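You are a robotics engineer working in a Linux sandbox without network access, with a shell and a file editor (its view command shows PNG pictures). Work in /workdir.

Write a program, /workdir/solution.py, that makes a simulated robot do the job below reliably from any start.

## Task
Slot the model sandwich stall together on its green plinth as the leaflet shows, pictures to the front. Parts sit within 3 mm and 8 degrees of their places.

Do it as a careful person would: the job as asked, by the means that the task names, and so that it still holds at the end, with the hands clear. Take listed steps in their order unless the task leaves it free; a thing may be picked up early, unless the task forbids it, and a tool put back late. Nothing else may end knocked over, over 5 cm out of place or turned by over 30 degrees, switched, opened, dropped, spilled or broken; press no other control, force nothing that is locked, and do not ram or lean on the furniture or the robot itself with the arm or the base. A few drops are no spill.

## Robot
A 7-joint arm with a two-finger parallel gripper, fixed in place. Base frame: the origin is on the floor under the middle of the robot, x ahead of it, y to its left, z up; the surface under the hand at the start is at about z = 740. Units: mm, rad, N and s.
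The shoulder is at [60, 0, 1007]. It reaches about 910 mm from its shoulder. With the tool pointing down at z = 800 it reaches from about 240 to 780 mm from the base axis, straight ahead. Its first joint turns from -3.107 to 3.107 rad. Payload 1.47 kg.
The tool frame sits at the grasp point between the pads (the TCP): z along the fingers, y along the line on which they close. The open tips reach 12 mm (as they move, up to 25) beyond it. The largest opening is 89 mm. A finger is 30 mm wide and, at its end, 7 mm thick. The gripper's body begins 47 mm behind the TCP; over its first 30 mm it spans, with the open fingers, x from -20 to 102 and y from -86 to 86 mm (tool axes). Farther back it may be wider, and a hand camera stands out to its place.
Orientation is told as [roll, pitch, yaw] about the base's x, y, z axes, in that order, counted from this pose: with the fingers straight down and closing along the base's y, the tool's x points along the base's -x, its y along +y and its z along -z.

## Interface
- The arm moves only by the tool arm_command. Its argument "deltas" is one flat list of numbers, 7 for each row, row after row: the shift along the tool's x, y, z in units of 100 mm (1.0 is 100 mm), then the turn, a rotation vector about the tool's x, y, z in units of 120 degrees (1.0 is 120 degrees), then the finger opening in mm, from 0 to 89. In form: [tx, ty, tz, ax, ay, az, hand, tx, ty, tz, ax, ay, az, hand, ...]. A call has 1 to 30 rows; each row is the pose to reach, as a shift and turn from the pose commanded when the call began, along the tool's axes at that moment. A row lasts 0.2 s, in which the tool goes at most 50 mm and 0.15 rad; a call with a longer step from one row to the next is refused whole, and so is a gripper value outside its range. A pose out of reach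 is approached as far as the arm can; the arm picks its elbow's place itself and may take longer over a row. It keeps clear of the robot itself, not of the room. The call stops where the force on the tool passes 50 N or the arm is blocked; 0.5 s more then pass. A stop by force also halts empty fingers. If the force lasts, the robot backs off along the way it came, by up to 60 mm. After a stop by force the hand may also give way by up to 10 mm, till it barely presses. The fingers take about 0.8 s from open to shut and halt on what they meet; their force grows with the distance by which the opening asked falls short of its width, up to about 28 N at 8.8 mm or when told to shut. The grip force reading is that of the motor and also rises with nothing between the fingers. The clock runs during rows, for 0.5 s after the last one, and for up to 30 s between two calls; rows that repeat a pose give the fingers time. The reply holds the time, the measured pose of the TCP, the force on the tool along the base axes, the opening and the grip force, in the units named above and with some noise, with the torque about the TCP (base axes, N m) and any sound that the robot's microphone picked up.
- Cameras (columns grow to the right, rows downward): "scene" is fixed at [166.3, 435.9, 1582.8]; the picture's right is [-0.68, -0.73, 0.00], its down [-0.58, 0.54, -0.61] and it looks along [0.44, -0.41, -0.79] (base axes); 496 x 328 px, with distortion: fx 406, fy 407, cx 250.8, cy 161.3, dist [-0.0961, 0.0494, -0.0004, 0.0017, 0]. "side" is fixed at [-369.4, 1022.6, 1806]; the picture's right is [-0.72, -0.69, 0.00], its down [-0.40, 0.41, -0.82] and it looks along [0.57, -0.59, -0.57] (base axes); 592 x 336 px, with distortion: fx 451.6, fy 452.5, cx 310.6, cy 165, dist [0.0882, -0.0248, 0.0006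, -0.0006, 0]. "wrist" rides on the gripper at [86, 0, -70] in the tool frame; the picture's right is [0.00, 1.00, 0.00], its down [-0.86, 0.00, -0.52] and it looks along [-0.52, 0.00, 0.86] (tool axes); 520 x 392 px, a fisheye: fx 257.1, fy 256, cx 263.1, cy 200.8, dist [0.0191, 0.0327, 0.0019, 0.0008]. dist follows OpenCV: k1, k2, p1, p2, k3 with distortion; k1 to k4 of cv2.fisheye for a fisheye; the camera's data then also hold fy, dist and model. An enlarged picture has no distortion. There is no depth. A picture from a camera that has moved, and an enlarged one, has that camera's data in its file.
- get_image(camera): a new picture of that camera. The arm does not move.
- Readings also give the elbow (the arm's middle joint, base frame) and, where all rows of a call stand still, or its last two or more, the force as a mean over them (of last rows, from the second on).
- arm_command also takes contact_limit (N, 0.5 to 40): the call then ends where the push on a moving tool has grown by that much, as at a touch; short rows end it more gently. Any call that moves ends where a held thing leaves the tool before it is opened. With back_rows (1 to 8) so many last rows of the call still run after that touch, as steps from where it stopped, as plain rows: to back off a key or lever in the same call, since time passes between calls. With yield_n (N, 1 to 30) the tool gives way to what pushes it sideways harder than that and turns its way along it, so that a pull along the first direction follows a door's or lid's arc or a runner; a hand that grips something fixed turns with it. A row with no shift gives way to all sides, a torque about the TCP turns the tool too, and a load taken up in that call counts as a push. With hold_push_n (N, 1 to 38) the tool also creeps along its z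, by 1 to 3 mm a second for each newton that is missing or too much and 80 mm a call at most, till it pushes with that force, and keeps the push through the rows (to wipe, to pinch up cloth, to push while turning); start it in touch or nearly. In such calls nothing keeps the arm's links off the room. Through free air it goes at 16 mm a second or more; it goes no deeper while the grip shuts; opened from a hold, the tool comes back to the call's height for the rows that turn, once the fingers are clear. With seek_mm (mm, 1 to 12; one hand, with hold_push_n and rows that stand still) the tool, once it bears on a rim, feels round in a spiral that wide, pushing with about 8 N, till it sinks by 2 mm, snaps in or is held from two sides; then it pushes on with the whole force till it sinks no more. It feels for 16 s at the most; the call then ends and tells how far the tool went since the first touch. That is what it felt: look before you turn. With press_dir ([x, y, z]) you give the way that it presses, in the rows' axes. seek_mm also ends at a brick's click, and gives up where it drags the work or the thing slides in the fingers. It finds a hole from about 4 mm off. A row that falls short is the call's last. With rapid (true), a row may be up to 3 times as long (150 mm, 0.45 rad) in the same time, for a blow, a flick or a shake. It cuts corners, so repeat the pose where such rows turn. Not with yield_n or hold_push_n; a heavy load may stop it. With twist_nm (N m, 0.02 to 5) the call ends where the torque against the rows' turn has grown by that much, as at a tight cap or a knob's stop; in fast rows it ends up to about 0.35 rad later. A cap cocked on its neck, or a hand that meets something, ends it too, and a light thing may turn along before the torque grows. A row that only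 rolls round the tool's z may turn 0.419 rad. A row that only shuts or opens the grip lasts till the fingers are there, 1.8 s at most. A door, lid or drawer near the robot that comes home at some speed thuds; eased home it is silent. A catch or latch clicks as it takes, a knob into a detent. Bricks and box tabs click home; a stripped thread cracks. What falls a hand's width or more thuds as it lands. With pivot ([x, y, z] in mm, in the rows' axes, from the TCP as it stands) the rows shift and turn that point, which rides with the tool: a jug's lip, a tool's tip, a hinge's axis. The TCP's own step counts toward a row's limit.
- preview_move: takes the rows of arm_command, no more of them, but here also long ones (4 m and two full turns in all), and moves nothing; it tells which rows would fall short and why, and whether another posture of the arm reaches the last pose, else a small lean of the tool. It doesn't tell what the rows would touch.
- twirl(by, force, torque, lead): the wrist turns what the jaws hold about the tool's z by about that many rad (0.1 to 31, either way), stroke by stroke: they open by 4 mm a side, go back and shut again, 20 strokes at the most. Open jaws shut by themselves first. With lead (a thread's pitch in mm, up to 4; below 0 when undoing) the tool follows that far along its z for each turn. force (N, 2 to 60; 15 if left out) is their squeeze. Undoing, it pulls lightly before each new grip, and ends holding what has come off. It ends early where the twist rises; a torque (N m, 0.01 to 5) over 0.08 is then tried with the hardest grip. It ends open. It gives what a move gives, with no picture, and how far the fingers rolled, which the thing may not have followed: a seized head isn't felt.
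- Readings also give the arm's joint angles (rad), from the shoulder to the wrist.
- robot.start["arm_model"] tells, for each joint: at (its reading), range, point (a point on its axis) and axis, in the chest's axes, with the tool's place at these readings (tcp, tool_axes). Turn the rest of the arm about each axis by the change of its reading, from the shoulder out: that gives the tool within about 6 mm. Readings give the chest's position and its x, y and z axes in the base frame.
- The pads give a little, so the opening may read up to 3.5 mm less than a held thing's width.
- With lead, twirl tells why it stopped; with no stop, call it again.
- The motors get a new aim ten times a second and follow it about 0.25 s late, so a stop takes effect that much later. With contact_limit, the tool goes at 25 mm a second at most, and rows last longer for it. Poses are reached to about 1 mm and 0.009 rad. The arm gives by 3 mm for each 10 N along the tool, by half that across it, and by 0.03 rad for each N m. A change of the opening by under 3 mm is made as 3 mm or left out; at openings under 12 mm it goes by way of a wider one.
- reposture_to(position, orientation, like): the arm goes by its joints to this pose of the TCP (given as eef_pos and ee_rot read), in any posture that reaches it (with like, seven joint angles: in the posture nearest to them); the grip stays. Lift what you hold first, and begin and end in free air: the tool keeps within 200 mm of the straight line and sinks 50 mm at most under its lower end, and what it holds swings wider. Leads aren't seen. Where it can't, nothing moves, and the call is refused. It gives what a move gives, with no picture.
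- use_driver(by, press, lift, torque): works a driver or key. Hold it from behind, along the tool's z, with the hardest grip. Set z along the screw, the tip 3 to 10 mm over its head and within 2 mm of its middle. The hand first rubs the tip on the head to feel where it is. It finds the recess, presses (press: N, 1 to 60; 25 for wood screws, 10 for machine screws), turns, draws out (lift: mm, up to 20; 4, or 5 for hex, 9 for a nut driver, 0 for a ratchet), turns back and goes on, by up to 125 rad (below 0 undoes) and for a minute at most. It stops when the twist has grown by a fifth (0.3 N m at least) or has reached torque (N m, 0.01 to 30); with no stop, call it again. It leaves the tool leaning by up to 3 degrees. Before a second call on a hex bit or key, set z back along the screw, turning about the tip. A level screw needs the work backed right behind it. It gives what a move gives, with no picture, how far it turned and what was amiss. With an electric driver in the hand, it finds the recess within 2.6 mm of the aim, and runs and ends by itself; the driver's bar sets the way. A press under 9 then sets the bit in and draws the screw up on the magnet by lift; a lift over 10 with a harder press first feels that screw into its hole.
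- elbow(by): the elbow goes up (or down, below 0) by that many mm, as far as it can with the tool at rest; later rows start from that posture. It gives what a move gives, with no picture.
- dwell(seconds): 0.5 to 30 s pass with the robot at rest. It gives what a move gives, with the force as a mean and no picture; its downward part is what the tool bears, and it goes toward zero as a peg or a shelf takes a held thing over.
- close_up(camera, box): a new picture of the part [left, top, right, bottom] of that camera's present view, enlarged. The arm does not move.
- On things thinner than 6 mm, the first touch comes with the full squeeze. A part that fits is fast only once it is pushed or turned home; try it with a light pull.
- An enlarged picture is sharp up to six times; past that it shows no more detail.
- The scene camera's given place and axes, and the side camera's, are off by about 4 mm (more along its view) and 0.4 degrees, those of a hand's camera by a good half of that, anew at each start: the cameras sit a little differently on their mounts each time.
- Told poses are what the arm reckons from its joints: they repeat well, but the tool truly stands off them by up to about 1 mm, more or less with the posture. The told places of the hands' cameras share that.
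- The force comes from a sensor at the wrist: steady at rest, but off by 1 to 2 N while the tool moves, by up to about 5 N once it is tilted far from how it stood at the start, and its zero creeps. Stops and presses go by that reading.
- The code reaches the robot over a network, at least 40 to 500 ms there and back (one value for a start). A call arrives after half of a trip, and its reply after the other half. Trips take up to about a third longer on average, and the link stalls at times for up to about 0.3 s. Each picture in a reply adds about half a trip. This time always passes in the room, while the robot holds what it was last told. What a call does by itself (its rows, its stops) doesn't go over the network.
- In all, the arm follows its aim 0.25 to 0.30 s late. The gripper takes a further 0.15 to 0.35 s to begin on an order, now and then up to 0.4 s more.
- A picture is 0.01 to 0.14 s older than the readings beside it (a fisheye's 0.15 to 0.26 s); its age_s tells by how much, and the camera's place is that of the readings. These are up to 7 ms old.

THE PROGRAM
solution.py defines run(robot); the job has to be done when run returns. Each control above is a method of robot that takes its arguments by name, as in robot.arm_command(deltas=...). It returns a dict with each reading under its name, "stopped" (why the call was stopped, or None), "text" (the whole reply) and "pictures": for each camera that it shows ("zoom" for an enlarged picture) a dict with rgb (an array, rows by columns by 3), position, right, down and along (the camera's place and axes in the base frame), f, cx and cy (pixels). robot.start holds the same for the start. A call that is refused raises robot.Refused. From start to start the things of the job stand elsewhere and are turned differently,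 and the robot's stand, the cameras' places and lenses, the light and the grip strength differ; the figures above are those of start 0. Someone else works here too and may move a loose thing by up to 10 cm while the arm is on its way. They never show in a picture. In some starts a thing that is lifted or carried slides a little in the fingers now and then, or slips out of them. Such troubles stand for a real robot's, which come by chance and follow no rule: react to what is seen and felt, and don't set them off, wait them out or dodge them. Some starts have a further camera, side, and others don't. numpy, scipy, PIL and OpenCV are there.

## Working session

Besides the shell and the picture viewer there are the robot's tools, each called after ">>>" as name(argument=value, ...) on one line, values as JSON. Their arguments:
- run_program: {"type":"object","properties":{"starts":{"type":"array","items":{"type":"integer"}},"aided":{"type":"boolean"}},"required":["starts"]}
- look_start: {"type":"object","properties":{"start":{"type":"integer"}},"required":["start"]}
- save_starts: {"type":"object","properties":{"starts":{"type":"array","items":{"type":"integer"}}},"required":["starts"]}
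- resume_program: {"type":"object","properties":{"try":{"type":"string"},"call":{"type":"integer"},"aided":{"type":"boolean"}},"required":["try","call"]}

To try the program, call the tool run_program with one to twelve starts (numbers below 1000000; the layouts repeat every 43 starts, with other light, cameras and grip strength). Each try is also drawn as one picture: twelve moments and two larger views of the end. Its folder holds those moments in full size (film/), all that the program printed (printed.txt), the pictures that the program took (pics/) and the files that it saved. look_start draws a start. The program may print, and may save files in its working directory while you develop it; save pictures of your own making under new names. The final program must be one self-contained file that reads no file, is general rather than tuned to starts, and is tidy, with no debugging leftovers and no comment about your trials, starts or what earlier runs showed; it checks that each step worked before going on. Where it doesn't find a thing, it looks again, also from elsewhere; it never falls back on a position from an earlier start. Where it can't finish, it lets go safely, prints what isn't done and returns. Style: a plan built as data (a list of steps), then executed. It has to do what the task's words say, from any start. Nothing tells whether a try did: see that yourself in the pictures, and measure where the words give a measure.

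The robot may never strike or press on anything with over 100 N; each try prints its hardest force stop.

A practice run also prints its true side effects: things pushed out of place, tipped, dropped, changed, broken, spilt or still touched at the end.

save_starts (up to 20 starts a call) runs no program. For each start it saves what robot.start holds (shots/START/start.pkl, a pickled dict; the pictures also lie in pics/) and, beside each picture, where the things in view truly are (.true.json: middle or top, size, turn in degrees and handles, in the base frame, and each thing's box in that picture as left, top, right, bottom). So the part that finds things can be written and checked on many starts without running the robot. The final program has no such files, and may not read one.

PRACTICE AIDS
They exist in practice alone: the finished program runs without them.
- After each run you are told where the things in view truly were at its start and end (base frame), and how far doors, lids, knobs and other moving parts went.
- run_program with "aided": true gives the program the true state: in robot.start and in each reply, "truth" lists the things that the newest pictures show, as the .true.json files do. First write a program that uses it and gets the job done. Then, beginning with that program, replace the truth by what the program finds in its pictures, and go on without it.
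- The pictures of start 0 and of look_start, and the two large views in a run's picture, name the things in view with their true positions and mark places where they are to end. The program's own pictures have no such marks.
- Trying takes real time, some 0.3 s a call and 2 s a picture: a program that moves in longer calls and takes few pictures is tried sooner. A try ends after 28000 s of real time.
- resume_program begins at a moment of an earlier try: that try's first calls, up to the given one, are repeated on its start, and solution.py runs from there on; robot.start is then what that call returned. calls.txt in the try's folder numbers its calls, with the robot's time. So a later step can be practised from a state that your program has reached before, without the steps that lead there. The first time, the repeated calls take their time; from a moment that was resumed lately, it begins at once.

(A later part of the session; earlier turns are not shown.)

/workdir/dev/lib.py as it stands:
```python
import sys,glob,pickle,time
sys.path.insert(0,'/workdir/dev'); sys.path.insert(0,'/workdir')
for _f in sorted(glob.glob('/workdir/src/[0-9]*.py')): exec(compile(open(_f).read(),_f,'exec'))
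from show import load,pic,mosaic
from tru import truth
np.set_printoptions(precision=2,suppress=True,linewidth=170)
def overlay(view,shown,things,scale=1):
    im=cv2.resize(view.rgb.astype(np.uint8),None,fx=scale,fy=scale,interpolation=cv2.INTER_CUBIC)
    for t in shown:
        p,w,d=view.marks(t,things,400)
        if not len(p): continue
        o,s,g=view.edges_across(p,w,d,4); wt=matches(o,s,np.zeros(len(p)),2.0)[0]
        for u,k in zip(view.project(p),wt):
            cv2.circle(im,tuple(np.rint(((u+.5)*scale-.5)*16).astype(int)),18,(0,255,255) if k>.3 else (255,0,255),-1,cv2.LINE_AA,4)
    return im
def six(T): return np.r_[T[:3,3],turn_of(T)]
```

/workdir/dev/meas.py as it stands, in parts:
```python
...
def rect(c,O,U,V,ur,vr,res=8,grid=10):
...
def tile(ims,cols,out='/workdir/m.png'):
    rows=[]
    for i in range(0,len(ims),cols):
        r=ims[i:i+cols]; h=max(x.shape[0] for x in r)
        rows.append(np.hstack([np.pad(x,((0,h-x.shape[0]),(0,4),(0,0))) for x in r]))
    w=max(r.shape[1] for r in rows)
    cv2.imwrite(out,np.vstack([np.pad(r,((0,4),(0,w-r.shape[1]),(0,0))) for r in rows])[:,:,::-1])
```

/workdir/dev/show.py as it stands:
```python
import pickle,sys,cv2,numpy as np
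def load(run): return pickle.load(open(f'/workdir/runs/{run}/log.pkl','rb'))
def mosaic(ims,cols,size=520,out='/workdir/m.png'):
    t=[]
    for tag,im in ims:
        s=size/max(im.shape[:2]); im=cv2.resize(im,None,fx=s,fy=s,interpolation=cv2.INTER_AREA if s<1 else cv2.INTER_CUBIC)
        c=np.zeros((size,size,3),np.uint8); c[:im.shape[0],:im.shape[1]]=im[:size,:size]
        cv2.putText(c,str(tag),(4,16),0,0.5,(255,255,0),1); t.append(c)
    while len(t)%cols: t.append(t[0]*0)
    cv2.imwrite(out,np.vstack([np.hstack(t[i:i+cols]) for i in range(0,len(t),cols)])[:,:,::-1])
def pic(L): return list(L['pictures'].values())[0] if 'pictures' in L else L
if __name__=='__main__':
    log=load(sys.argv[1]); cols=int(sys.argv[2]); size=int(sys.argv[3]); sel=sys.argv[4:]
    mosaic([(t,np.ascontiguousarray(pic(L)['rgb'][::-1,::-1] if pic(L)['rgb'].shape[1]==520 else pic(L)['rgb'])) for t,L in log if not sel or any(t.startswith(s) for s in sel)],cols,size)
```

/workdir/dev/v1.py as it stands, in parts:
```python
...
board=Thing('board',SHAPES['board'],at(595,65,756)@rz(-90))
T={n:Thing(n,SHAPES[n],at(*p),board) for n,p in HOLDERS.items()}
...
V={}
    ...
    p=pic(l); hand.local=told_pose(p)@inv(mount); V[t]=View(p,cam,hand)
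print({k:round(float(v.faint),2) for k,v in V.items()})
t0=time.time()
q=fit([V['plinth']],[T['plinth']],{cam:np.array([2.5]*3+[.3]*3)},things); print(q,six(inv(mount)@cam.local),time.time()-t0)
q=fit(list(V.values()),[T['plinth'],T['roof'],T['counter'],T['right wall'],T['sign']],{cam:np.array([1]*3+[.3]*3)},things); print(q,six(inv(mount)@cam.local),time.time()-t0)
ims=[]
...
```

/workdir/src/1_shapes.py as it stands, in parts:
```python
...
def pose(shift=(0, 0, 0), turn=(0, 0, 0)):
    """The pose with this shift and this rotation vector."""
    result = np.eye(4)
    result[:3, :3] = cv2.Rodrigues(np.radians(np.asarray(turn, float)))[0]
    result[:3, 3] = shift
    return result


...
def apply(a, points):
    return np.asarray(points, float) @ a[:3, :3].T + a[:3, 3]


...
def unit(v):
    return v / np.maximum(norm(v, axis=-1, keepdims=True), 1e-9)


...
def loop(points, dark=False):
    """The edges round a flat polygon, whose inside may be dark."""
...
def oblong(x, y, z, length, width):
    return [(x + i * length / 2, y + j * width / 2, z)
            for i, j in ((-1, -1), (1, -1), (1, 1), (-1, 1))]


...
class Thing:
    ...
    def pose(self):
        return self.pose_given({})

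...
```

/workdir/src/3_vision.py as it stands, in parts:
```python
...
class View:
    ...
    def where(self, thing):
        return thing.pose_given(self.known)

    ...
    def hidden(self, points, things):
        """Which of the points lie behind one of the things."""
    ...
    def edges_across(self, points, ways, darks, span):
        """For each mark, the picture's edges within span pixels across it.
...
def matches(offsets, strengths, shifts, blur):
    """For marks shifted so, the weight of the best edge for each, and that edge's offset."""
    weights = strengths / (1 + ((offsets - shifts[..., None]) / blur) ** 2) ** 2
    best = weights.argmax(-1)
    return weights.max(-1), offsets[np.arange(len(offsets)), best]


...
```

View /workdir/m.png

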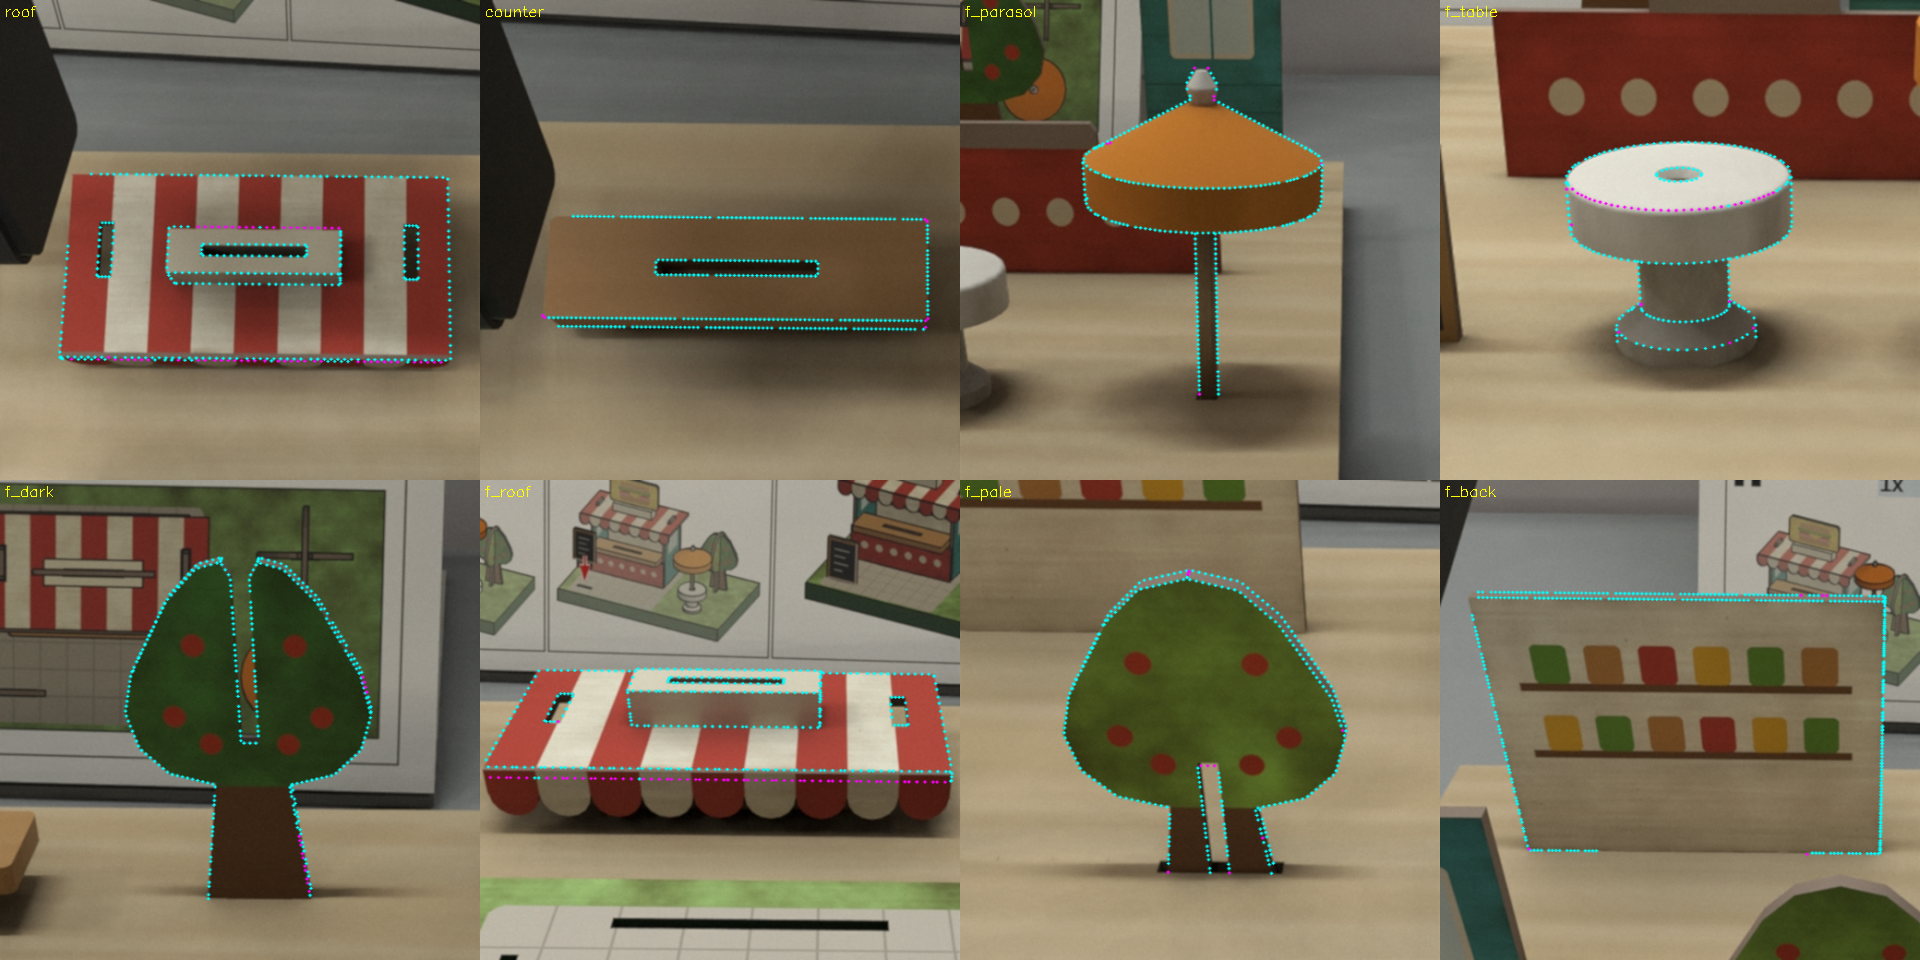

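```bash
cd /workdir/dev && cat > v2.py <<'E'
exec(open('v1.py').read().split('ims=[]')[0])
from meas import rect,tile
def C(v):
    W=v.where(v.camera); c=dict(v.lens); c.update(position=W[:3,3],right=W[:3,0],down=W[:3,1],along=W[:3,2]); c.pop('model',None); return c
r=T['roof']; fit([V['roof'],V['f_roof']],[r],{r:np.array([1,1,.5,.3,.3,1])},things); print(six(r.local))
W=r.pose; ims=[]
for tag,z in (('roof',3),('roof',13),('f_roof',3),('f_roof',13)):
    ims.append(rect(C(V[tag]),apply(W,(0,0,z)),W[:3,0],W[:3,1],(10,62),(-34,32),res=9,grid=5))
tile(ims,4)
for t,l in load('007_start2'):
    p=pic(l); print(t,p['rgb'].shape,p['f'],l.get('finger_gap'))
E
python3 v2.py
```

```text
[ 85.46   0.12 -70.34 -24.38 -24.28  87.54]
{'plinth': 0.75, 'stall': 0.75, 'grass': 0.68, 'chalk': 0.71, 'roof': 0.73, 'counter': 0.69, 'table': 0.67, 'parasol': 0.67, 'f_parasol': 0.7, 'f_table': 0.69, 'f_chalk': 0.72, 'f_panel': 0.73, 'f_sideA': 0.71, 'f_dark': 0.76, 'f_counter': 0.77, 'f_roof': 0.87, 'f_sign': 0.7, 'f_pale': 0.7, 'f_sideB': 0.7, 'f_back': 0.74}
1.0 [ 0.4   1.02  2.1  -0.25 -0.07 -0.35] 0.19944977760314941
0.8546475358702433 [ 1.15  0.6   2.21 -0.31 -0.24 -0.48] 1.284968376159668
[-51.76  84.86  16.32  -0.19  -0.12   0.05]
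g0 (392, 520, 3) 257.1 None
g24 (392, 520, 3) 257.1 None
g48 (392, 520, 3) 257.1 None
pre (392, 520, 3) 257.1 None
grip (392, 520, 3) 257.1 None
lift (392, 520, 3) 257.1 None
scene (324, 496, 3) 1834.9 None
hover (392, 520, 3) 257.1 None
hoverz (520, 520, 3) 555.0 None
hoverzz (520, 520, 3) 1736.5 None
scene (324, 496, 3) 2015.6 None
done (392, 520, 3) 257.1 None
```

View /workdir/m.png

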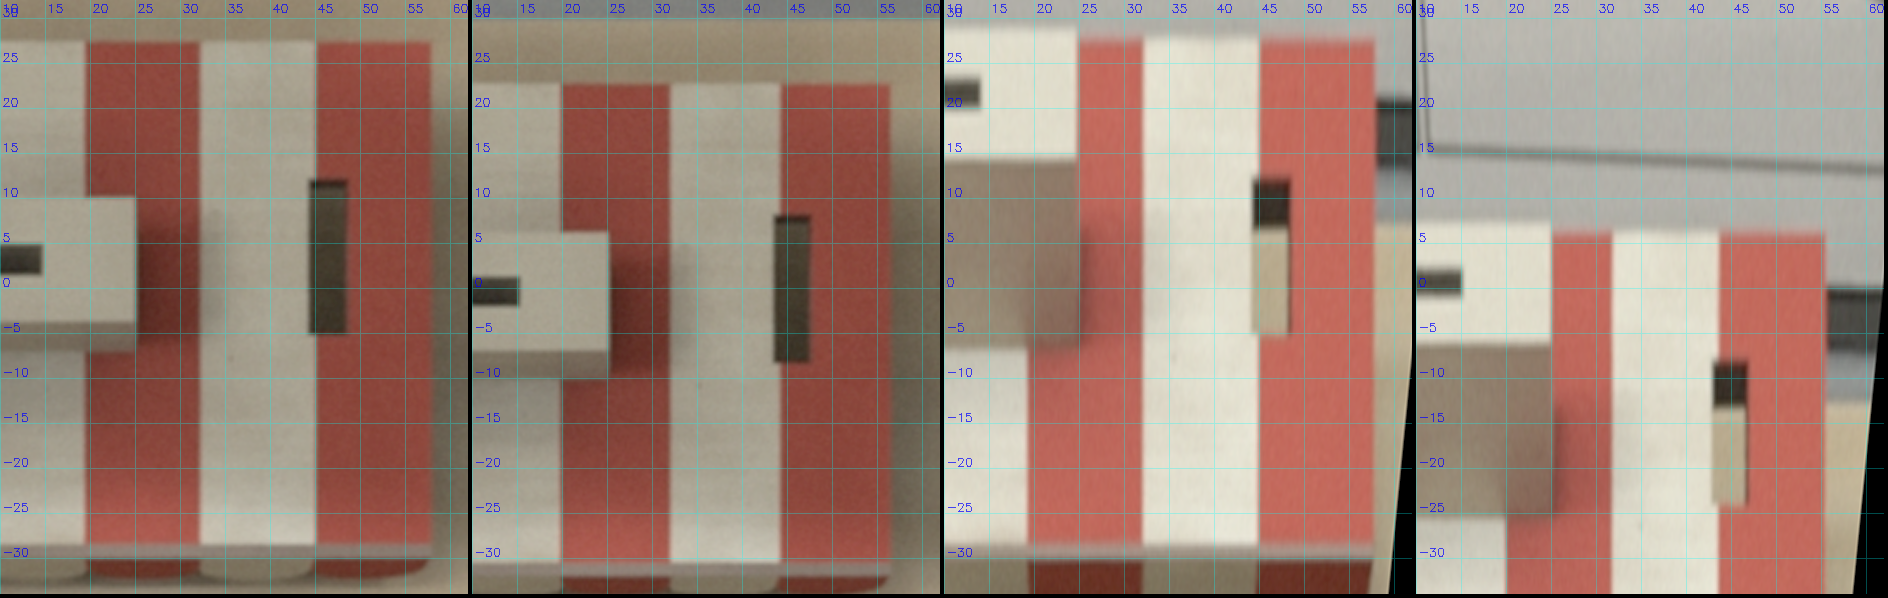

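```bash
cd /workdir/dev && cat > v3.py <<'E'
exec(open('v1.py').read().split('ims=[]')[0].replace('print(','str((').replace("V.items()})","V.items()}))").replace("time.time()-t0)","time.time()-t0))"))
from scipy.optimize import least_squares
def edges(p):
    bw,bh,yb,yf,yv,sy,sl,sw,bl,L=p
    E=loop(oblong(0,0,3+bh,bl,bw))+loop(oblong(0,0,3+bh,30.5,3.5),True)+loop(oblong(-46.5,sy,3,sw,sl))+loop(oblong(46.5,sy,3,sw,sl))+loop(oblong(0,(yb+yf)/2,3,L,yb-yf))
    E+=[(np.array([-50,yv,3.]),np.array([50,yv,3.]),np.zeros(3)),(np.array([-24,-bw/2,3.]),np.array([24,-bw/2,3.]),np.zeros(3))]
    return E
def pts(p): return np.vstack([a+np.outer(np.linspace(.2,.8,8),b-a) for a,b,d in edges(p)])
p=np.array([13.5,10.4,27.7,-28.2,-29.8,3.5,17.2,4.2,50,116]); r=T['roof']; W=r.pose
ways=np.vstack([np.tile(unit(b-a),(8,1)) for a,b,d in edges(p)])
for it in range(4):
    obs=[]
    for k in('roof','f_roof'):
        P=apply(W,pts(p)); o,s,g=V[k].edges_across(P,ways@W[:3,:3].T,0*P,3); w,goal=matches(o,s,np.zeros(len(P)),2.5)
        obs.append((P,g,goal,(w>.15)&~V[k].hidden(P,[hand])))
    f=lambda x:np.concatenate([(((apply(W@pose(x[:3],x[3:6]),pts(x[6:]))-P)*g).sum(1)-goal)*w for P,g,goal,w in obs]+[x[3:5]*10])
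    R=least_squares(f,np.r_[np.zeros(6),p],loss='soft_l1',f_scale=.3); p=R.x[6:]; W=W@pose(R.x[:3],R.x[3:6]); print(p,np.std(R.fun),six(inv(board.pose)@W))
E
python3 v3.py
cat > v4.py <<'E'
exec(open('v1.py').read().split('ims=[]')[0].replace('print(','str((').replace("V.items()})","V.items()}))").replace("time.time()-t0)","time.time()-t0))"))
from meas import rect,tile
L={t:pic(l) for t,l in load('007_start2')}
def C(p):
    W=cam.local; c=dict(p); c.update(position=W[:3,3],right=W[:3,0],down=W[:3,1],along=W[:3,2]); return c
tile([rect(C(L[t]),(16,0,0),(0,1,0),(0,0,-1),(-32,32),(-35,25),res=9,grid=5) for t in ('g0','g24','hoverz')],3)
E
python3 v4.py
```

```text
Traceback (most recent call last):
  File "/workdir/dev/v3.py", line 1, in <module>
    exec(open('v1.py').read().split('ims=[]')[0].replace('print(','str((').replace("V.items()})","V.items()}))").replace("time.time()-t0)","time.time()-t0))"))
    ~~~~^^^^^^^^^^^^^^^^^^^^^^^^^^^^^^^^^^^^^^^^^^^^^^^^^^^^^^^^^^^^^^^^^^^^^^^^^^^^^^^^^^^^^^^^^^^^^^^^^^^^^^^^^^^^^^^^^^^^^^^^^^^^^^^^^^^^^^^^^^^^^^^^^^^^^^^
  File "<string>", line 4
    mount=inv(H0)@told_pose(st['pictures']['wrist']); str((six(mount))
                                                         ^
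SyntaxError: '(' was never closed
Traceback (most recent call last):
  File "/workdir/dev/v4.py", line 1, in <module>
    exec(open('v1.py').read().split('ims=[]')[0].replace('print(','str((').replace("V.items()})","V.items()}))").replace("time.time()-t0)","time.time()-t0))"))
    ~~~~^^^^^^^^^^^^^^^^^^^^^^^^^^^^^^^^^^^^^^^^^^^^^^^^^^^^^^^^^^^^^^^^^^^^^^^^^^^^^^^^^^^^^^^^^^^^^^^^^^^^^^^^^^^^^^^^^^^^^^^^^^^^^^^^^^^^^^^^^^^^^^^^^^^^^^^
  File "<string>", line 4
    mount=inv(H0)@told_pose(st['pictures']['wrist']); str((six(mount))
                                                         ^
SyntaxError: '(' was never closed
```

View /workdir/m.png

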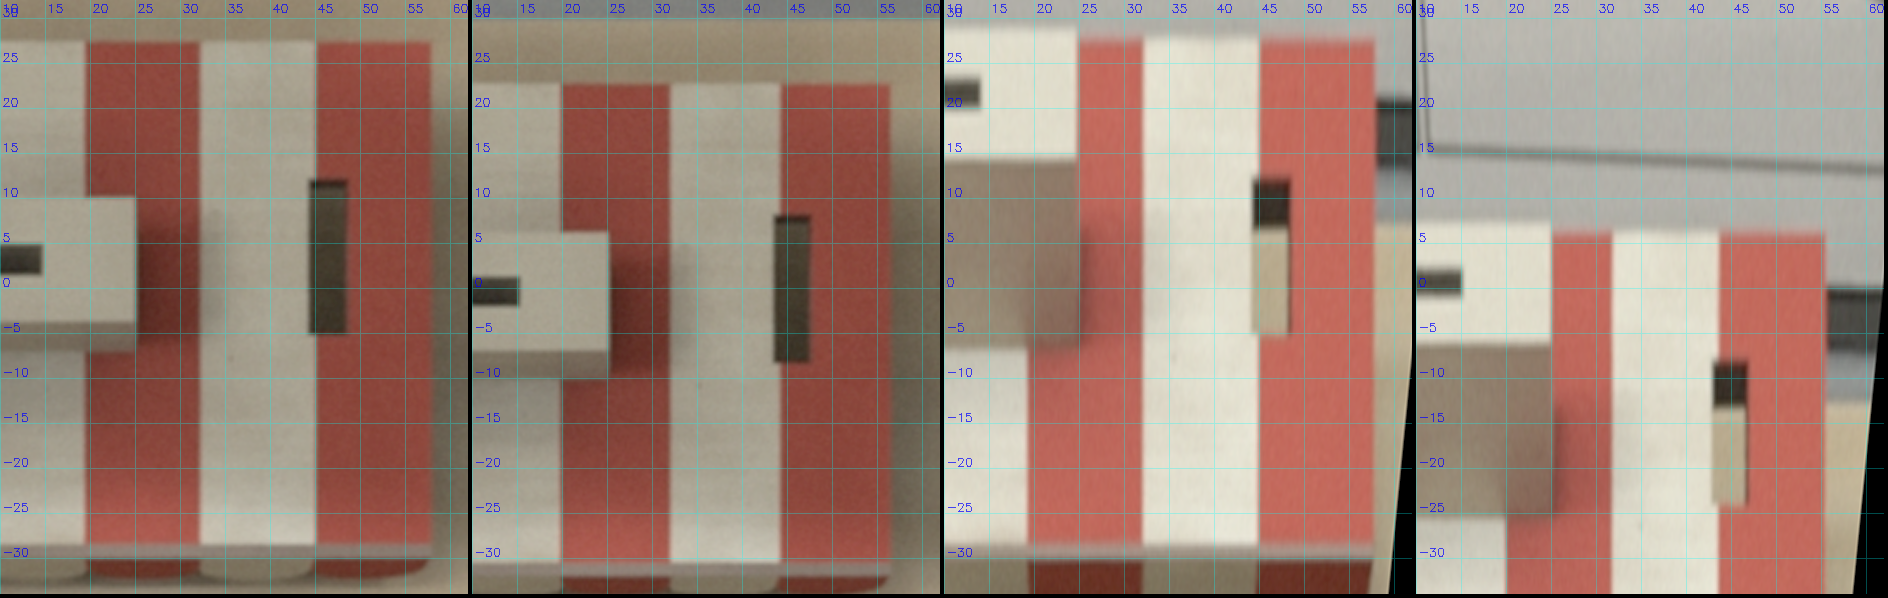

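```bash
cd /workdir/dev && python3 - <<'E'
s=open('v1.py').read().split('ims=[]')[0].replace('print(','(')
open('v0.py','w').write(s)
for f in('v3.py','v4.py'):
    L=open(f).read().split('\n'); L[0]="exec(open('v0.py').read())"; open(f,'w').write('\n'.join(L))
E
python3 v3.py && python3 v4.py
```

```text
[ 13.08  10.52  27.89 -27.85 -29.49   3.98  17.27   4.31  50.05 115.57] 0.5645779120403764 [-51.73  84.36  16.35  -0.01  -0.09   0.07]
[ 13.08  10.52  27.88 -27.86 -29.51   3.97  17.28   4.34  50.05 115.57] 0.4682531109816088 [-51.73  84.37  16.35  -0.02  -0.1    0.07]
[ 13.08  10.52  27.89 -27.86 -29.51   3.97  17.28   4.34  50.05 115.58] 0.46912990169424224 [-51.73  84.37  16.35  -0.03  -0.1    0.07]
[ 13.08  10.52  27.89 -27.86 -29.51   3.97  17.28   4.34  50.05 115.58] 0.4696387936222742 [-51.73  84.37  16.35  -0.04  -0.1    0.07]
```

View /workdir/m.png

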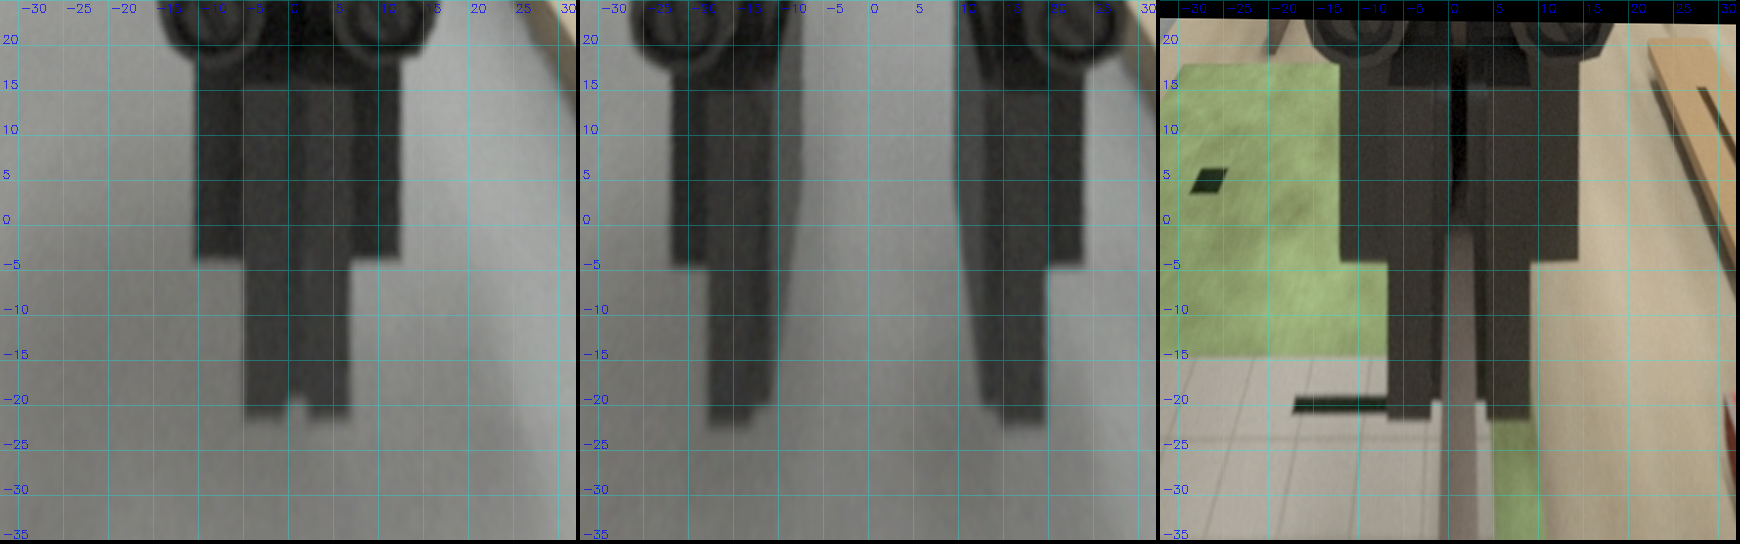

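```bash
cd /workdir && cat dev/t2.py; cut -c1-110 runs/008_start2/printed.txt | head -70; grep -h -i -A3 preview runs/*/printed.txt | head -20
```

```text
from scipy.optimize import least_squares
def rpy(R): return [float(x) for x in Rot.from_matrix(R@R0).as_euler('xyz')]
def run(robot):
    a=Arm(robot); K=Kin(robot.start); out=[]; rng=np.random.default_rng(0)
    import builtins
    def rep(p,R):
        q,e=K.ik(np.array(p,float),R); L=robot.reposture_to(position=[float(x) for x in p],orientation=rpy(R),like=[float(x) for x in q])
        a.last=L; a.p=np.array(p,float); a.R=R; out.append(('R',a.p,L))
    def mv(tag,p,R=None,**k): L=a.move(p,R,**k); out.append((tag,a.p.copy(),L))
    P=np.array([595,105,900.])
    rep(P,tool(-90))
    for i in range(25): mv('A',P+[.15*i,0,0])
    for i in range(20): mv('B',P+[0,.2*i,0])
    for i in range(15): mv('C',P+rng.uniform(-3,3,3))
    for i in range(5): mv('D0',P+[0,0,5]); mv('D',P)
    for i in range(8): mv('D0',P+[0,0,5]); mv('D2',P+[.1*i,0,0])
    for i in range(15): mv('E',P-[0,0,i],contact_limit=5)
    for i in range(12): mv('F',P+[.15*i,0,0],yield_n=20)
    for i in range(8): rep(P+[.15*i,0,0],tool(-90))
    for i in range(12): mv('G',P,tool(-90+.1*i))
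    pickle.dump(out,open('log.pkl','wb'))
    print('\n'*30)
mv [595. 105. 900.] -> [595.2, 104.6, 900.3] [-0.001, 0.002, -1.574] F [0.2, -0.3, 0.2] gap 88.7 0.0 None [0.1
mv [595.2 105.  900. ] -> [595.2, 104.6, 900.2] [-0.001, 0.002, -1.574] F [0.0, -0.2, 0.2] gap 88.7 0.1 None [
mv [595.3 105.  900. ] -> [595.3, 104.6, 900.2] [-0.001, 0.002, -1.574] F [-0.4, 0.0, 0.3] gap 88.7 0.0 None [
mv [595.4 105.  900. ] -> [595.2, 104.6, 900.2] [-0.001, 0.002, -1.574] F [0.1, -0.3, 0.2] gap 88.7 0.1 None [
mv [595.6 105.  900. ] -> [595.3, 104.6, 900.2] [-0.001, 0.002, -1.574] F [0.0, -0.1, 0.2] gap 88.7 0.1 None [
mv [595.8 105.  900. ] -> [595.3, 104.6, 900.2] [-0.001, 0.002, -1.574] F [0.1, -0.2, 0.1] gap 88.7 0.1 None [
mv [595.9 105.  900. ] -> [596.3, 105.1, 900.2] [-0.001, 0.002, -1.574] F [-0.1, -0.2, 0.1] gap 88.7 0.0 None 
mv [596. 105. 900.] -> [596.2, 105.0, 900.1] [-0.001, 0.002, -1.574] F [0.0, -0.1, 0.1] gap 88.7 0.0 None [0.1
mv [596.2 105.  900. ] -> [596.2, 105.0, 900.1] [-0.001, 0.002, -1.574] F [-0.2, -0.4, 0.3] gap 88.7 0.1 None 
mv [596.4 105.  900. ] -> [596.2, 105.0, 900.1] [-0.001, 0.002, -1.574] F [-0.1, -0.2, 0.2] gap 88.7 0.1 None 
mv [596.5 105.  900. ] -> [596.2, 105.0, 900.1] [-0.001, 0.002, -1.574] F [-0.2, 0.1, 0.2] gap 88.7 0.1 None [
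mv [596.6 105.  900. ] -> [596.2, 105.0, 900.1] [-0.001, 0.002, -1.574] F [0.1, -0.1, 0.2] gap 88.7 0.0 None [
mv [596.8 105.  900. ] -> [596.2, 105.0, 900.1] [-0.001, 0.002, -1.574] F [0.2, -0.1, 0.0] gap 88.7 0.0 None [
mv [597. 105. 900.] -> [596.2, 105.0, 900.1] [-0.001, 0.002, -1.574] F [0.1, 0.0, 0.2] gap 88.7 0.1 None [0.17
mv [597.1 105.  900. ] -> [596.2, 105.0, 900.1] [-0.001, 0.002, -1.574] F [0.0, -0.1, 0.1] gap 88.7 0.0 None [
mv [597.2 105.  900. ] -> [596.2, 105.0, 900.1] [-0.001, 0.002, -1.574] F [0.0, 0.0, 0.1] gap 88.7 0.1 None [0
mv [597.4 105.  900. ] -> [597.3, 104.7, 900.4] [-0.001, 0.002, -1.574] F [0.5, 0.3, 0.3] gap 88.7 0.0 None [0
mv [597.6 105.  900. ] -> [596.5, 105.0, 900.3] [-0.001, 0.002, -1.574] F [-0.1, 0.0, 0.0] gap 88.7 0.1 None [
mv [597.7 105.  900. ] -> [596.5, 105.0, 900.3] [-0.001, 0.002, -1.574] F [0.0, 0.1, 0.1] gap 88.7 0.1 None [0
mv [597.8 105.  900. ] -> [596.5, 105.0, 900.3] [-0.001, 0.002, -1.574] F [0.1, 0.0, 0.0] gap 88.7 0.0 None [0
mv [598. 105. 900.] -> [596.5, 105.0, 900.2] [-0.001, 0.002, -1.574] F [-0.1, 0.2, -0.1] gap 88.7 0.0 None [0.
mv [598.2 105.  900. ] -> [598.1, 104.7, 900.4] [-0.001, 0.002, -1.574] F [0.0, 0.3, 0.2] gap 88.7 0.1 None [0
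mv [598.3 105.  900. ] -> [598.0, 104.7, 900.4] [-0.001, 0.002, -1.574] F [-0.2, -0.1, 0.2] gap 88.7 0.1 None 
mv [598.4 105.  900. ] -> [598.0, 104.7, 900.4] [-0.001, 0.002, -1.574] F [0.0, 0.1, 0.2] gap 88.7 0.1 None [0
mv [598.6 105.  900. ] -> [598.0, 104.7, 900.3] [-0.001, 0.002, -1.574] F [0.0, 0.1, 0.2] gap 88.7 0.0 None [0
mv [595. 105. 900.] -> [594.1, 104.9, 900.1] [-0.001, 0.002, -1.574] F [0.4, 0.2, 0.3] gap 88.7 0.0 None [0.17
mv [595.  105.2 900. ] -> [594.4, 104.8, 900.3] [-0.001, 0.002, -1.574] F [0.1, -0.1, 0.2] gap 88.7 0.1 None [
mv [595.  105.4 900. ] -> [594.4, 104.8, 900.3] [-0.001, 0.002, -1.574] F [0.3, 0.0, 0.4] gap 88.7 0.1 None [0
mv [595.  105.6 900. ] -> [593.8, 105.8, 900.2] [-0.001, 0.002, -1.574] F [0.2, -0.2, 0.2] gap 88.7 0.0 None [
mv [595.  105.8 900. ] -> [593.9, 105.6, 900.2] [-0.001, 0.002, -1.574] F [0.0, -0.3, 0.3] gap 88.7 0.1 None [
mv [595. 106. 900.] -> [593.9, 105.6, 900.2] [-0.001, 0.002, -1.574] F [0.0, 0.0, 0.1] gap 88.7 0.1 None [0.17
mv [595.  106.2 900. ] -> [594.8, 106.2, 900.2] [-0.001, 0.002, -1.574] F [0.2, -0.1, 0.3] gap 88.7 0.0 None [
mv [595.  106.4 900. ] -> [594.7, 106.1, 900.1] [-0.001, 0.002, -1.574] F [0.1, 0.0, 0.3] gap 88.7 0.1 None [0
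mv [595.  106.6 900. ] -> [594.7, 106.1, 900.1] [-0.001, 0.002, -1.574] F [0.1, -0.1, 0.4] gap 88.7 0.0 None [
mv [595.  106.8 900. ] -> [593.9, 107.2, 900.1] [-0.001, 0.002, -1.574] F [0.1, -0.1, 0.4] gap 88.7 0.0 None [
mv [595. 107. 900.] -> [594.0, 106.8, 900.1] [-0.001, 0.002, -1.574] F [0.2, 0.0, 0.3] gap 88.7 0.1 None [0.17
mv [595.  107.2 900. ] -> [594.0, 106.8, 900.0] [-0.001, 0.002, -1.574] F [0.1, -0.1, 0.4] gap 88.7 0.2 None [
mv [595.  107.4 900. ] -> [594.0, 106.8, 900.0] [-0.001, 0.002, -1.574] F [0.0, -0.1, 0.2] gap 88.7 0.1 None [
mv [595.  107.6 900. ] -> [594.0, 106.8, 900.1] [-0.001, 0.002, -1.574] F [0.2, -0.3, -0.1] gap 88.7 0.0 None 
mv [595.  107.8 900. ] -> [594.5, 108.4, 899.9] [-0.001, 0.002, -1.574] F [0.1, 0.0, 0.1] gap 88.7 0.2 None [0
mv [595. 108. 900.] -> [594.5, 108.2, 899.8] [-0.001, 0.002, -1.574] F [0.4, -0.1, 0.1] gap 88.7 0.0 None [0.1
mv [595.  108.2 900. ] -> [594.5, 108.2, 899.8] [-0.001, 0.002, -1.574] F [0.4, -0.1, 0.2] gap 88.7 0.0 None [
mv [595.  108.4 900. ] -> [594.5, 108.2, 899.8] [-0.001, 0.002, -1.574] F [0.5, 0.0, 0.0] gap 88.7 0.1 None [0
mv [595.  108.6 900. ] -> [594.5, 108.2, 899.8] [-0.001, 0.002, -1.574] F [0.3, 0.0, 0.1] gap 88.7 0.0 None [0
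mv [595.  108.8 900. ] -> [594.5, 108.2, 899.8] [-0.001, 0.002, -1.574] F [0.3, 0.1, 0.2] gap 88.7 0.1 None [0
mv [595.8 103.6 897.2] -> [594.8, 103.5, 896.6] [-0.003, 0.002, -1.574] F [0.3, 0.0, 0.3] gap 88.7 0.0 None [0
mv [592.1 106.9 902.5] -> [591.7, 106.9, 902.5] [-0.001, 0.002, -1.574] F [0.3, 0.0, 0.1] gap 88.7 0.1 None [0
mv [595.6 106.4 900.3] -> [594.8, 106.0, 900.4] [-0.001, 0.002, -1.574] F [0.1, -0.1, 0.1] gap 88.7 0.0 None [
mv [597.6 106.9 897. ] -> [597.2, 106.4, 897.5] [-0.001, 0.002, -1.574] F [0.3, 0.0, 0.1] gap 88.7 0.1 None [0
mv [597.1 102.2 901.4] -> [596.5, 102.6, 901.2] [-0.001, 0.002, -1.574] F [0.1, 0.1, 0.1] gap 88.7 0.2 None [0
mv [593.1 107.2 900.2] -> [592.5, 107.3, 900.6] [-0.001, 0.0, -1.574] F [0.4, 0.1, 0.1] gap 88.7 0.0 None [0.1
mv [593.8 104.5 897.2] -> [592.9, 104.6, 897.1] [-0.001, 0.002, -1.574] F [0.0, 0.0, 0.3] gap 88.7 0.1 None [0
mv [592.7 106.  900.9] -> [591.8, 106.2, 901.1] [-0.001, 0.002, -1.574] F [0.0, -0.2, 0.4] gap 88.7 0.1 None [
mv [595.7 104.3 903. ] -> [595.3, 104.6, 903.2] [-0.001, 0.002, -1.574] F [0.2, 0.0, -0.1] gap 88.7 0.1 None [
mv [597.9 106.1 900.9] -> [596.5, 105.8, 900.8] [-0.001, 0.002, -1.574] F [0.1, 0.1, 0.1] gap 88.7 0.2 None [0
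mv [596.1 104.3 897.8] -> [594.8, 104.5, 897.6] [-0.001, 0.0, -1.574] F [0.1, -0.2, 0.1] gap 88.7 0.1 None [0.
mv [596.3 105.2 898.9] -> [595.9, 105.2, 899.2] [-0.001, 0.002, -1.574] F [0.0, 0.0, 0.0] gap 88.7 0.0 None [0
mv [594.9 107.3 902.6] -> [594.3, 107.2, 902.4] [-0.001, 0.0, -1.574] F [0.1, 0.2, 0.0] gap 88.7 0.0 None [0.1
mv [594.1 105.4 898.9] -> [592.8, 104.9, 899.1] [-0.001, 0.002, -1.574] F [0.3, 0.0, 0.3] gap 88.7 0.1 None [0
mv [595.6 104.  899.3] -> [594.5, 104.5, 898.8] [-0.001, 0.002, -1.574] F [0.0, 0.0, 0.3] gap 88.7 0.0 None [0
mv [595. 105. 905.] -> [593.9, 105.7, 905.2] [-0.001, 0.002, -1.574] F [0.0, -0.2, 0.3] gap 88.7 0.0 None [0.1
mv [595. 105. 900.] -> [593.9, 105.3, 899.5] [-0.003, 0.0, -1.574] F [-0.1, -0.1, 0.1] gap 88.7 0.1 None [0.17
mv [595. 105. 905.] -> [593.8, 105.6, 905.4] [-0.001, 0.002, -1.574] F [0.1, 0.0, -0.1] gap 88.7 0.1 None [0.1
mv [595. 105. 900.] -> [594.0, 105.6, 899.6] [-0.003, 0.0, -1.574] F [0.4, -0.2, 0.4] gap 88.7 0.0 None [0.171
mv [595. 105. 905.] -> [594.0, 105.4, 905.6] [-0.001, 0.002, -1.574] F [0.1, 0.0, 0.2] gap 88.7 0.1 None [0.17
mv [595. 105. 900.] -> [594.2, 105.3, 899.4] [-0.003, 0.0, -1.574] F [0.2, 0.1, 0.0] gap 88.7 0.0 None [0.171,
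mv [595. 105. 905.] -> [594.2, 105.3, 905.3] [-0.001, 0.002, -1.574] F [0.1, 0.0, -0.1] gap 88.7 0.1 None [0.1
mv [595. 105. 900.] -> [594.1, 105.3, 899.9] [-0.001, 0.002, -1.574] F [0.4, 0.2, 0.0] gap 88.7 0.0 None [0.16
mv [595. 105. 905.] -> [594.0, 105.3, 905.6] [-0.001, 0.002, -1.574] F [0.3, 0.2, 0.0] gap 88.7 0.0 None [0.16
mv [595. 105. 900.] -> [593.9, 105.4, 900.1] [-0.001, 0.002, -1.574] F [0.3, 0.1, 0.2] gap 88.7 0.0 None [0.16
```

```bash
cd /workdir && python3 - <<'E'
import pickle,numpy as np
np.set_printoptions(precision=2,suppress=True,linewidth=170)
o=pickle.load(open('runs/008_start2/log.pkl','rb'))
for t,p,L in o:
    if t in('D2','E','F','R','G'): print(t,p-[595,105,900],np.array(L['eef_pos'])-[595,105,900],L['ee_rot'],round(L['time'],1))
E
```

```text
R [0. 0. 0.] [ 0.4 -0.1  0.1] [-0.002, 0.0, -1.572] 5.4
D2 [0. 0. 0.] [-1.3  0.2 -0.3] [-0.003, 0.0, -1.574] 87.7
D2 [0.1 0.  0. ] [-1.3  0.5 -0.5] [-0.003, 0.0, -1.574] 90.0
D2 [0.2 0.  0. ] [-0.8 -0.5 -0.3] [-0.003, 0.0, -1.574] 92.3
D2 [0.3 0.  0. ] [-1.3  0.2 -0.5] [-0.003, 0.0, -1.574] 94.6
D2 [0.4 0.  0. ] [-1.1  0.4  0.2] [-0.003, 0.0, -1.574] 96.8
D2 [0.5 0.  0. ] [-0.8  0.3 -0.4] [-0.003, 0.0, -1.574] 99.1
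D2 [0.6 0.  0. ] [-0.6  0.3 -0.1] [-0.001, 0.0, -1.574] 101.4
D2 [0.7 0.  0. ] [-0.5  0.4 -0.6] [-0.003, 0.0, -1.574] 103.7
E [0. 0. 0.] [-1.4  0.1 -0.3] [-0.001, 0.002, -1.574] 104.9
E [ 0.  0. -1.] [-1.4  0.  -1.3] [-0.001, 0.002, -1.574] 106.0
E [ 0.  0. -2.] [-1.3 -0.1 -2.5] [-0.001, 0.002, -1.574] 107.2
E [ 0.  0. -3.] [-1.2  0.1 -2.9] [-0.001, 0.002, -1.574] 108.3
E [ 0.  0. -4.] [-1.3  0.2 -4.1] [-0.001, 0.002, -1.574] 109.4
E [ 0.  0. -5.] [-1.2  0.1 -5.2] [-0.001, 0.002, -1.574] 110.6
E [ 0.  0. -6.] [-1.3 -0.1 -6.2] [-0.001, 0.002, -1.574] 111.7
E [ 0.  0. -7.] [-1.2  0.3 -6.9] [-0.001, 0.002, -1.574] 112.9
E [ 0.  0. -8.] [-1.2  0.1 -7.9] [-0.001, 0.002, -1.574] 114.0
E [ 0.  0. -9.] [-0.9  0.  -9.1] [-0.001, 0.002, -1.574] 115.2
E [  0.   0. -10.] [ -0.8   0.2 -10.1] [-0.001, 0.002, -1.574] 116.3
E [  0.   0. -11.] [ -0.9   0.  -11.1] [-0.001, 0.002, -1.574] 117.4
E [  0.   0. -12.] [ -1.2   0.1 -12.1] [-0.001, 0.002, -1.574] 118.6
E [  0.   0. -13.] [ -1.1   0.3 -13.2] [-0.001, 0.002, -1.574] 119.7
E [  0.   0. -14.] [ -1.1   0.  -14.2] [-0.001, 0.002, -1.574] 120.9
F [0. 0. 0.] [-1.3  0.2 -0.4] [-0.001, 0.002, -1.574] 122.0
F [0.15 0.   0.  ] [-1.1  0.1  0. ] [-0.001, 0.002, -1.574] 123.2
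F [0.3 0.  0. ] [-1.1  0.2  0. ] [-0.001, 0.002, -1.574] 124.3
F [0.45 0.   0.  ] [-1.1  0.2  0. ] [-0.001, 0.002, -1.574] 125.4
F [0.6 0.  0. ] [-1.1  0.2  0. ] [-0.001, 0.002, -1.574] 126.6
F [0.75 0.   0.  ] [-1.1  0.2  0. ] [-0.001, 0.002, -1.574] 127.7
F [0.9 0.  0. ] [-1.1  0.2  0. ] [-0.001, 0.002, -1.574] 128.9
F [1.05 0.   0.  ] [ 0.   0.9 -0.2] [-0.001, 0.002, -1.574] 130.0
F [1.2 0.  0. ] [-0.1  0.8 -0.2] [-0.001, 0.002, -1.574] 131.2
F [1.35 0.   0.  ] [ 0.3 -0.4 -0.1] [-0.001, 0.002, -1.574] 132.3
F [1.5 0.  0. ] [ 0.2 -0.3 -0.2] [-0.001, 0.002, -1.574] 133.5
F [1.65 0.   0.  ] [ 0.2 -0.3 -0.1] [-0.001, 0.002, -1.574] 134.6
R [0. 0. 0.] [ 0.2 -0.3 -0.1] [-0.001, 0.002, -1.574] 135.8
R [0.15 0.   0.  ] [ 0.2 -0.3 -0.1] [-0.001, 0.002, -1.574] 137.0
R [0.3 0.  0. ] [ 0.2 -0.3 -0.1] [-0.001, 0.002, -1.574] 138.2
R [0.45 0.   0.  ] [ 0.2 -0.3 -0.1] [-0.001, 0.002, -1.574] 139.4
R [0.6 0.  0. ] [ 0.2 -0.3 -0.1] [-0.001, 0.002, -1.574] 140.5
R [0.75 0.   0.  ] [ 0.2 -0.3 -0.1] [-0.001, 0.002, -1.574] 141.7
R [0.9 0.  0. ] [ 0.2 -0.3 -0.1] [-0.001, 0.002, -1.574] 142.9
R [1.05 0.   0.  ] [1.4 0.5 0.1] [-0.001, 0.002, -1.574] 144.1
G [0. 0. 0.] [ 0.1 -0.1 -0.3] [-0.001, 0.002, -1.574] 145.2
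G [0. 0. 0.] [ 0.2  0.  -0.2] [-0.001, 0.002, -1.574] 146.3
G [0. 0. 0.] [ 0.2 -0.1 -0.2] [-0.002, 0.002, -1.566] 147.5
G [0. 0. 0.] [ 0.2  0.  -0.2] [-0.002, 0.002, -1.566] 148.6
G [0. 0. 0.] [ 0.2 -0.1 -0.2] [-0.002, 0.002, -1.566] 149.8
G [0. 0. 0.] [ 0.2  0.  -0.2] [-0.002, 0.002, -1.566] 150.9
G [0. 0. 0.] [ 0.2  0.  -0.2] [-0.002, 0.002, -1.566] 152.1
G [0. 0. 0.] [ 0.2 -0.1 -0.2] [-0.002, 0.002, -1.557] 153.2
G [0. 0. 0.] [ 0.2  0.  -0.2] [-0.002, 0.002, -1.557] 154.3
G [0. 0. 0.] [ 0.2  0.  -0.2] [-0.002, 0.002, -1.557] 155.5
G [0. 0. 0.] [ 0.2  0.  -0.2] [-0.002, 0.002, -1.557] 156.6
G [0. 0. 0.] [ 0.2  0.  -0.2] [-0.002, 0.002, -1.557] 157.8
```

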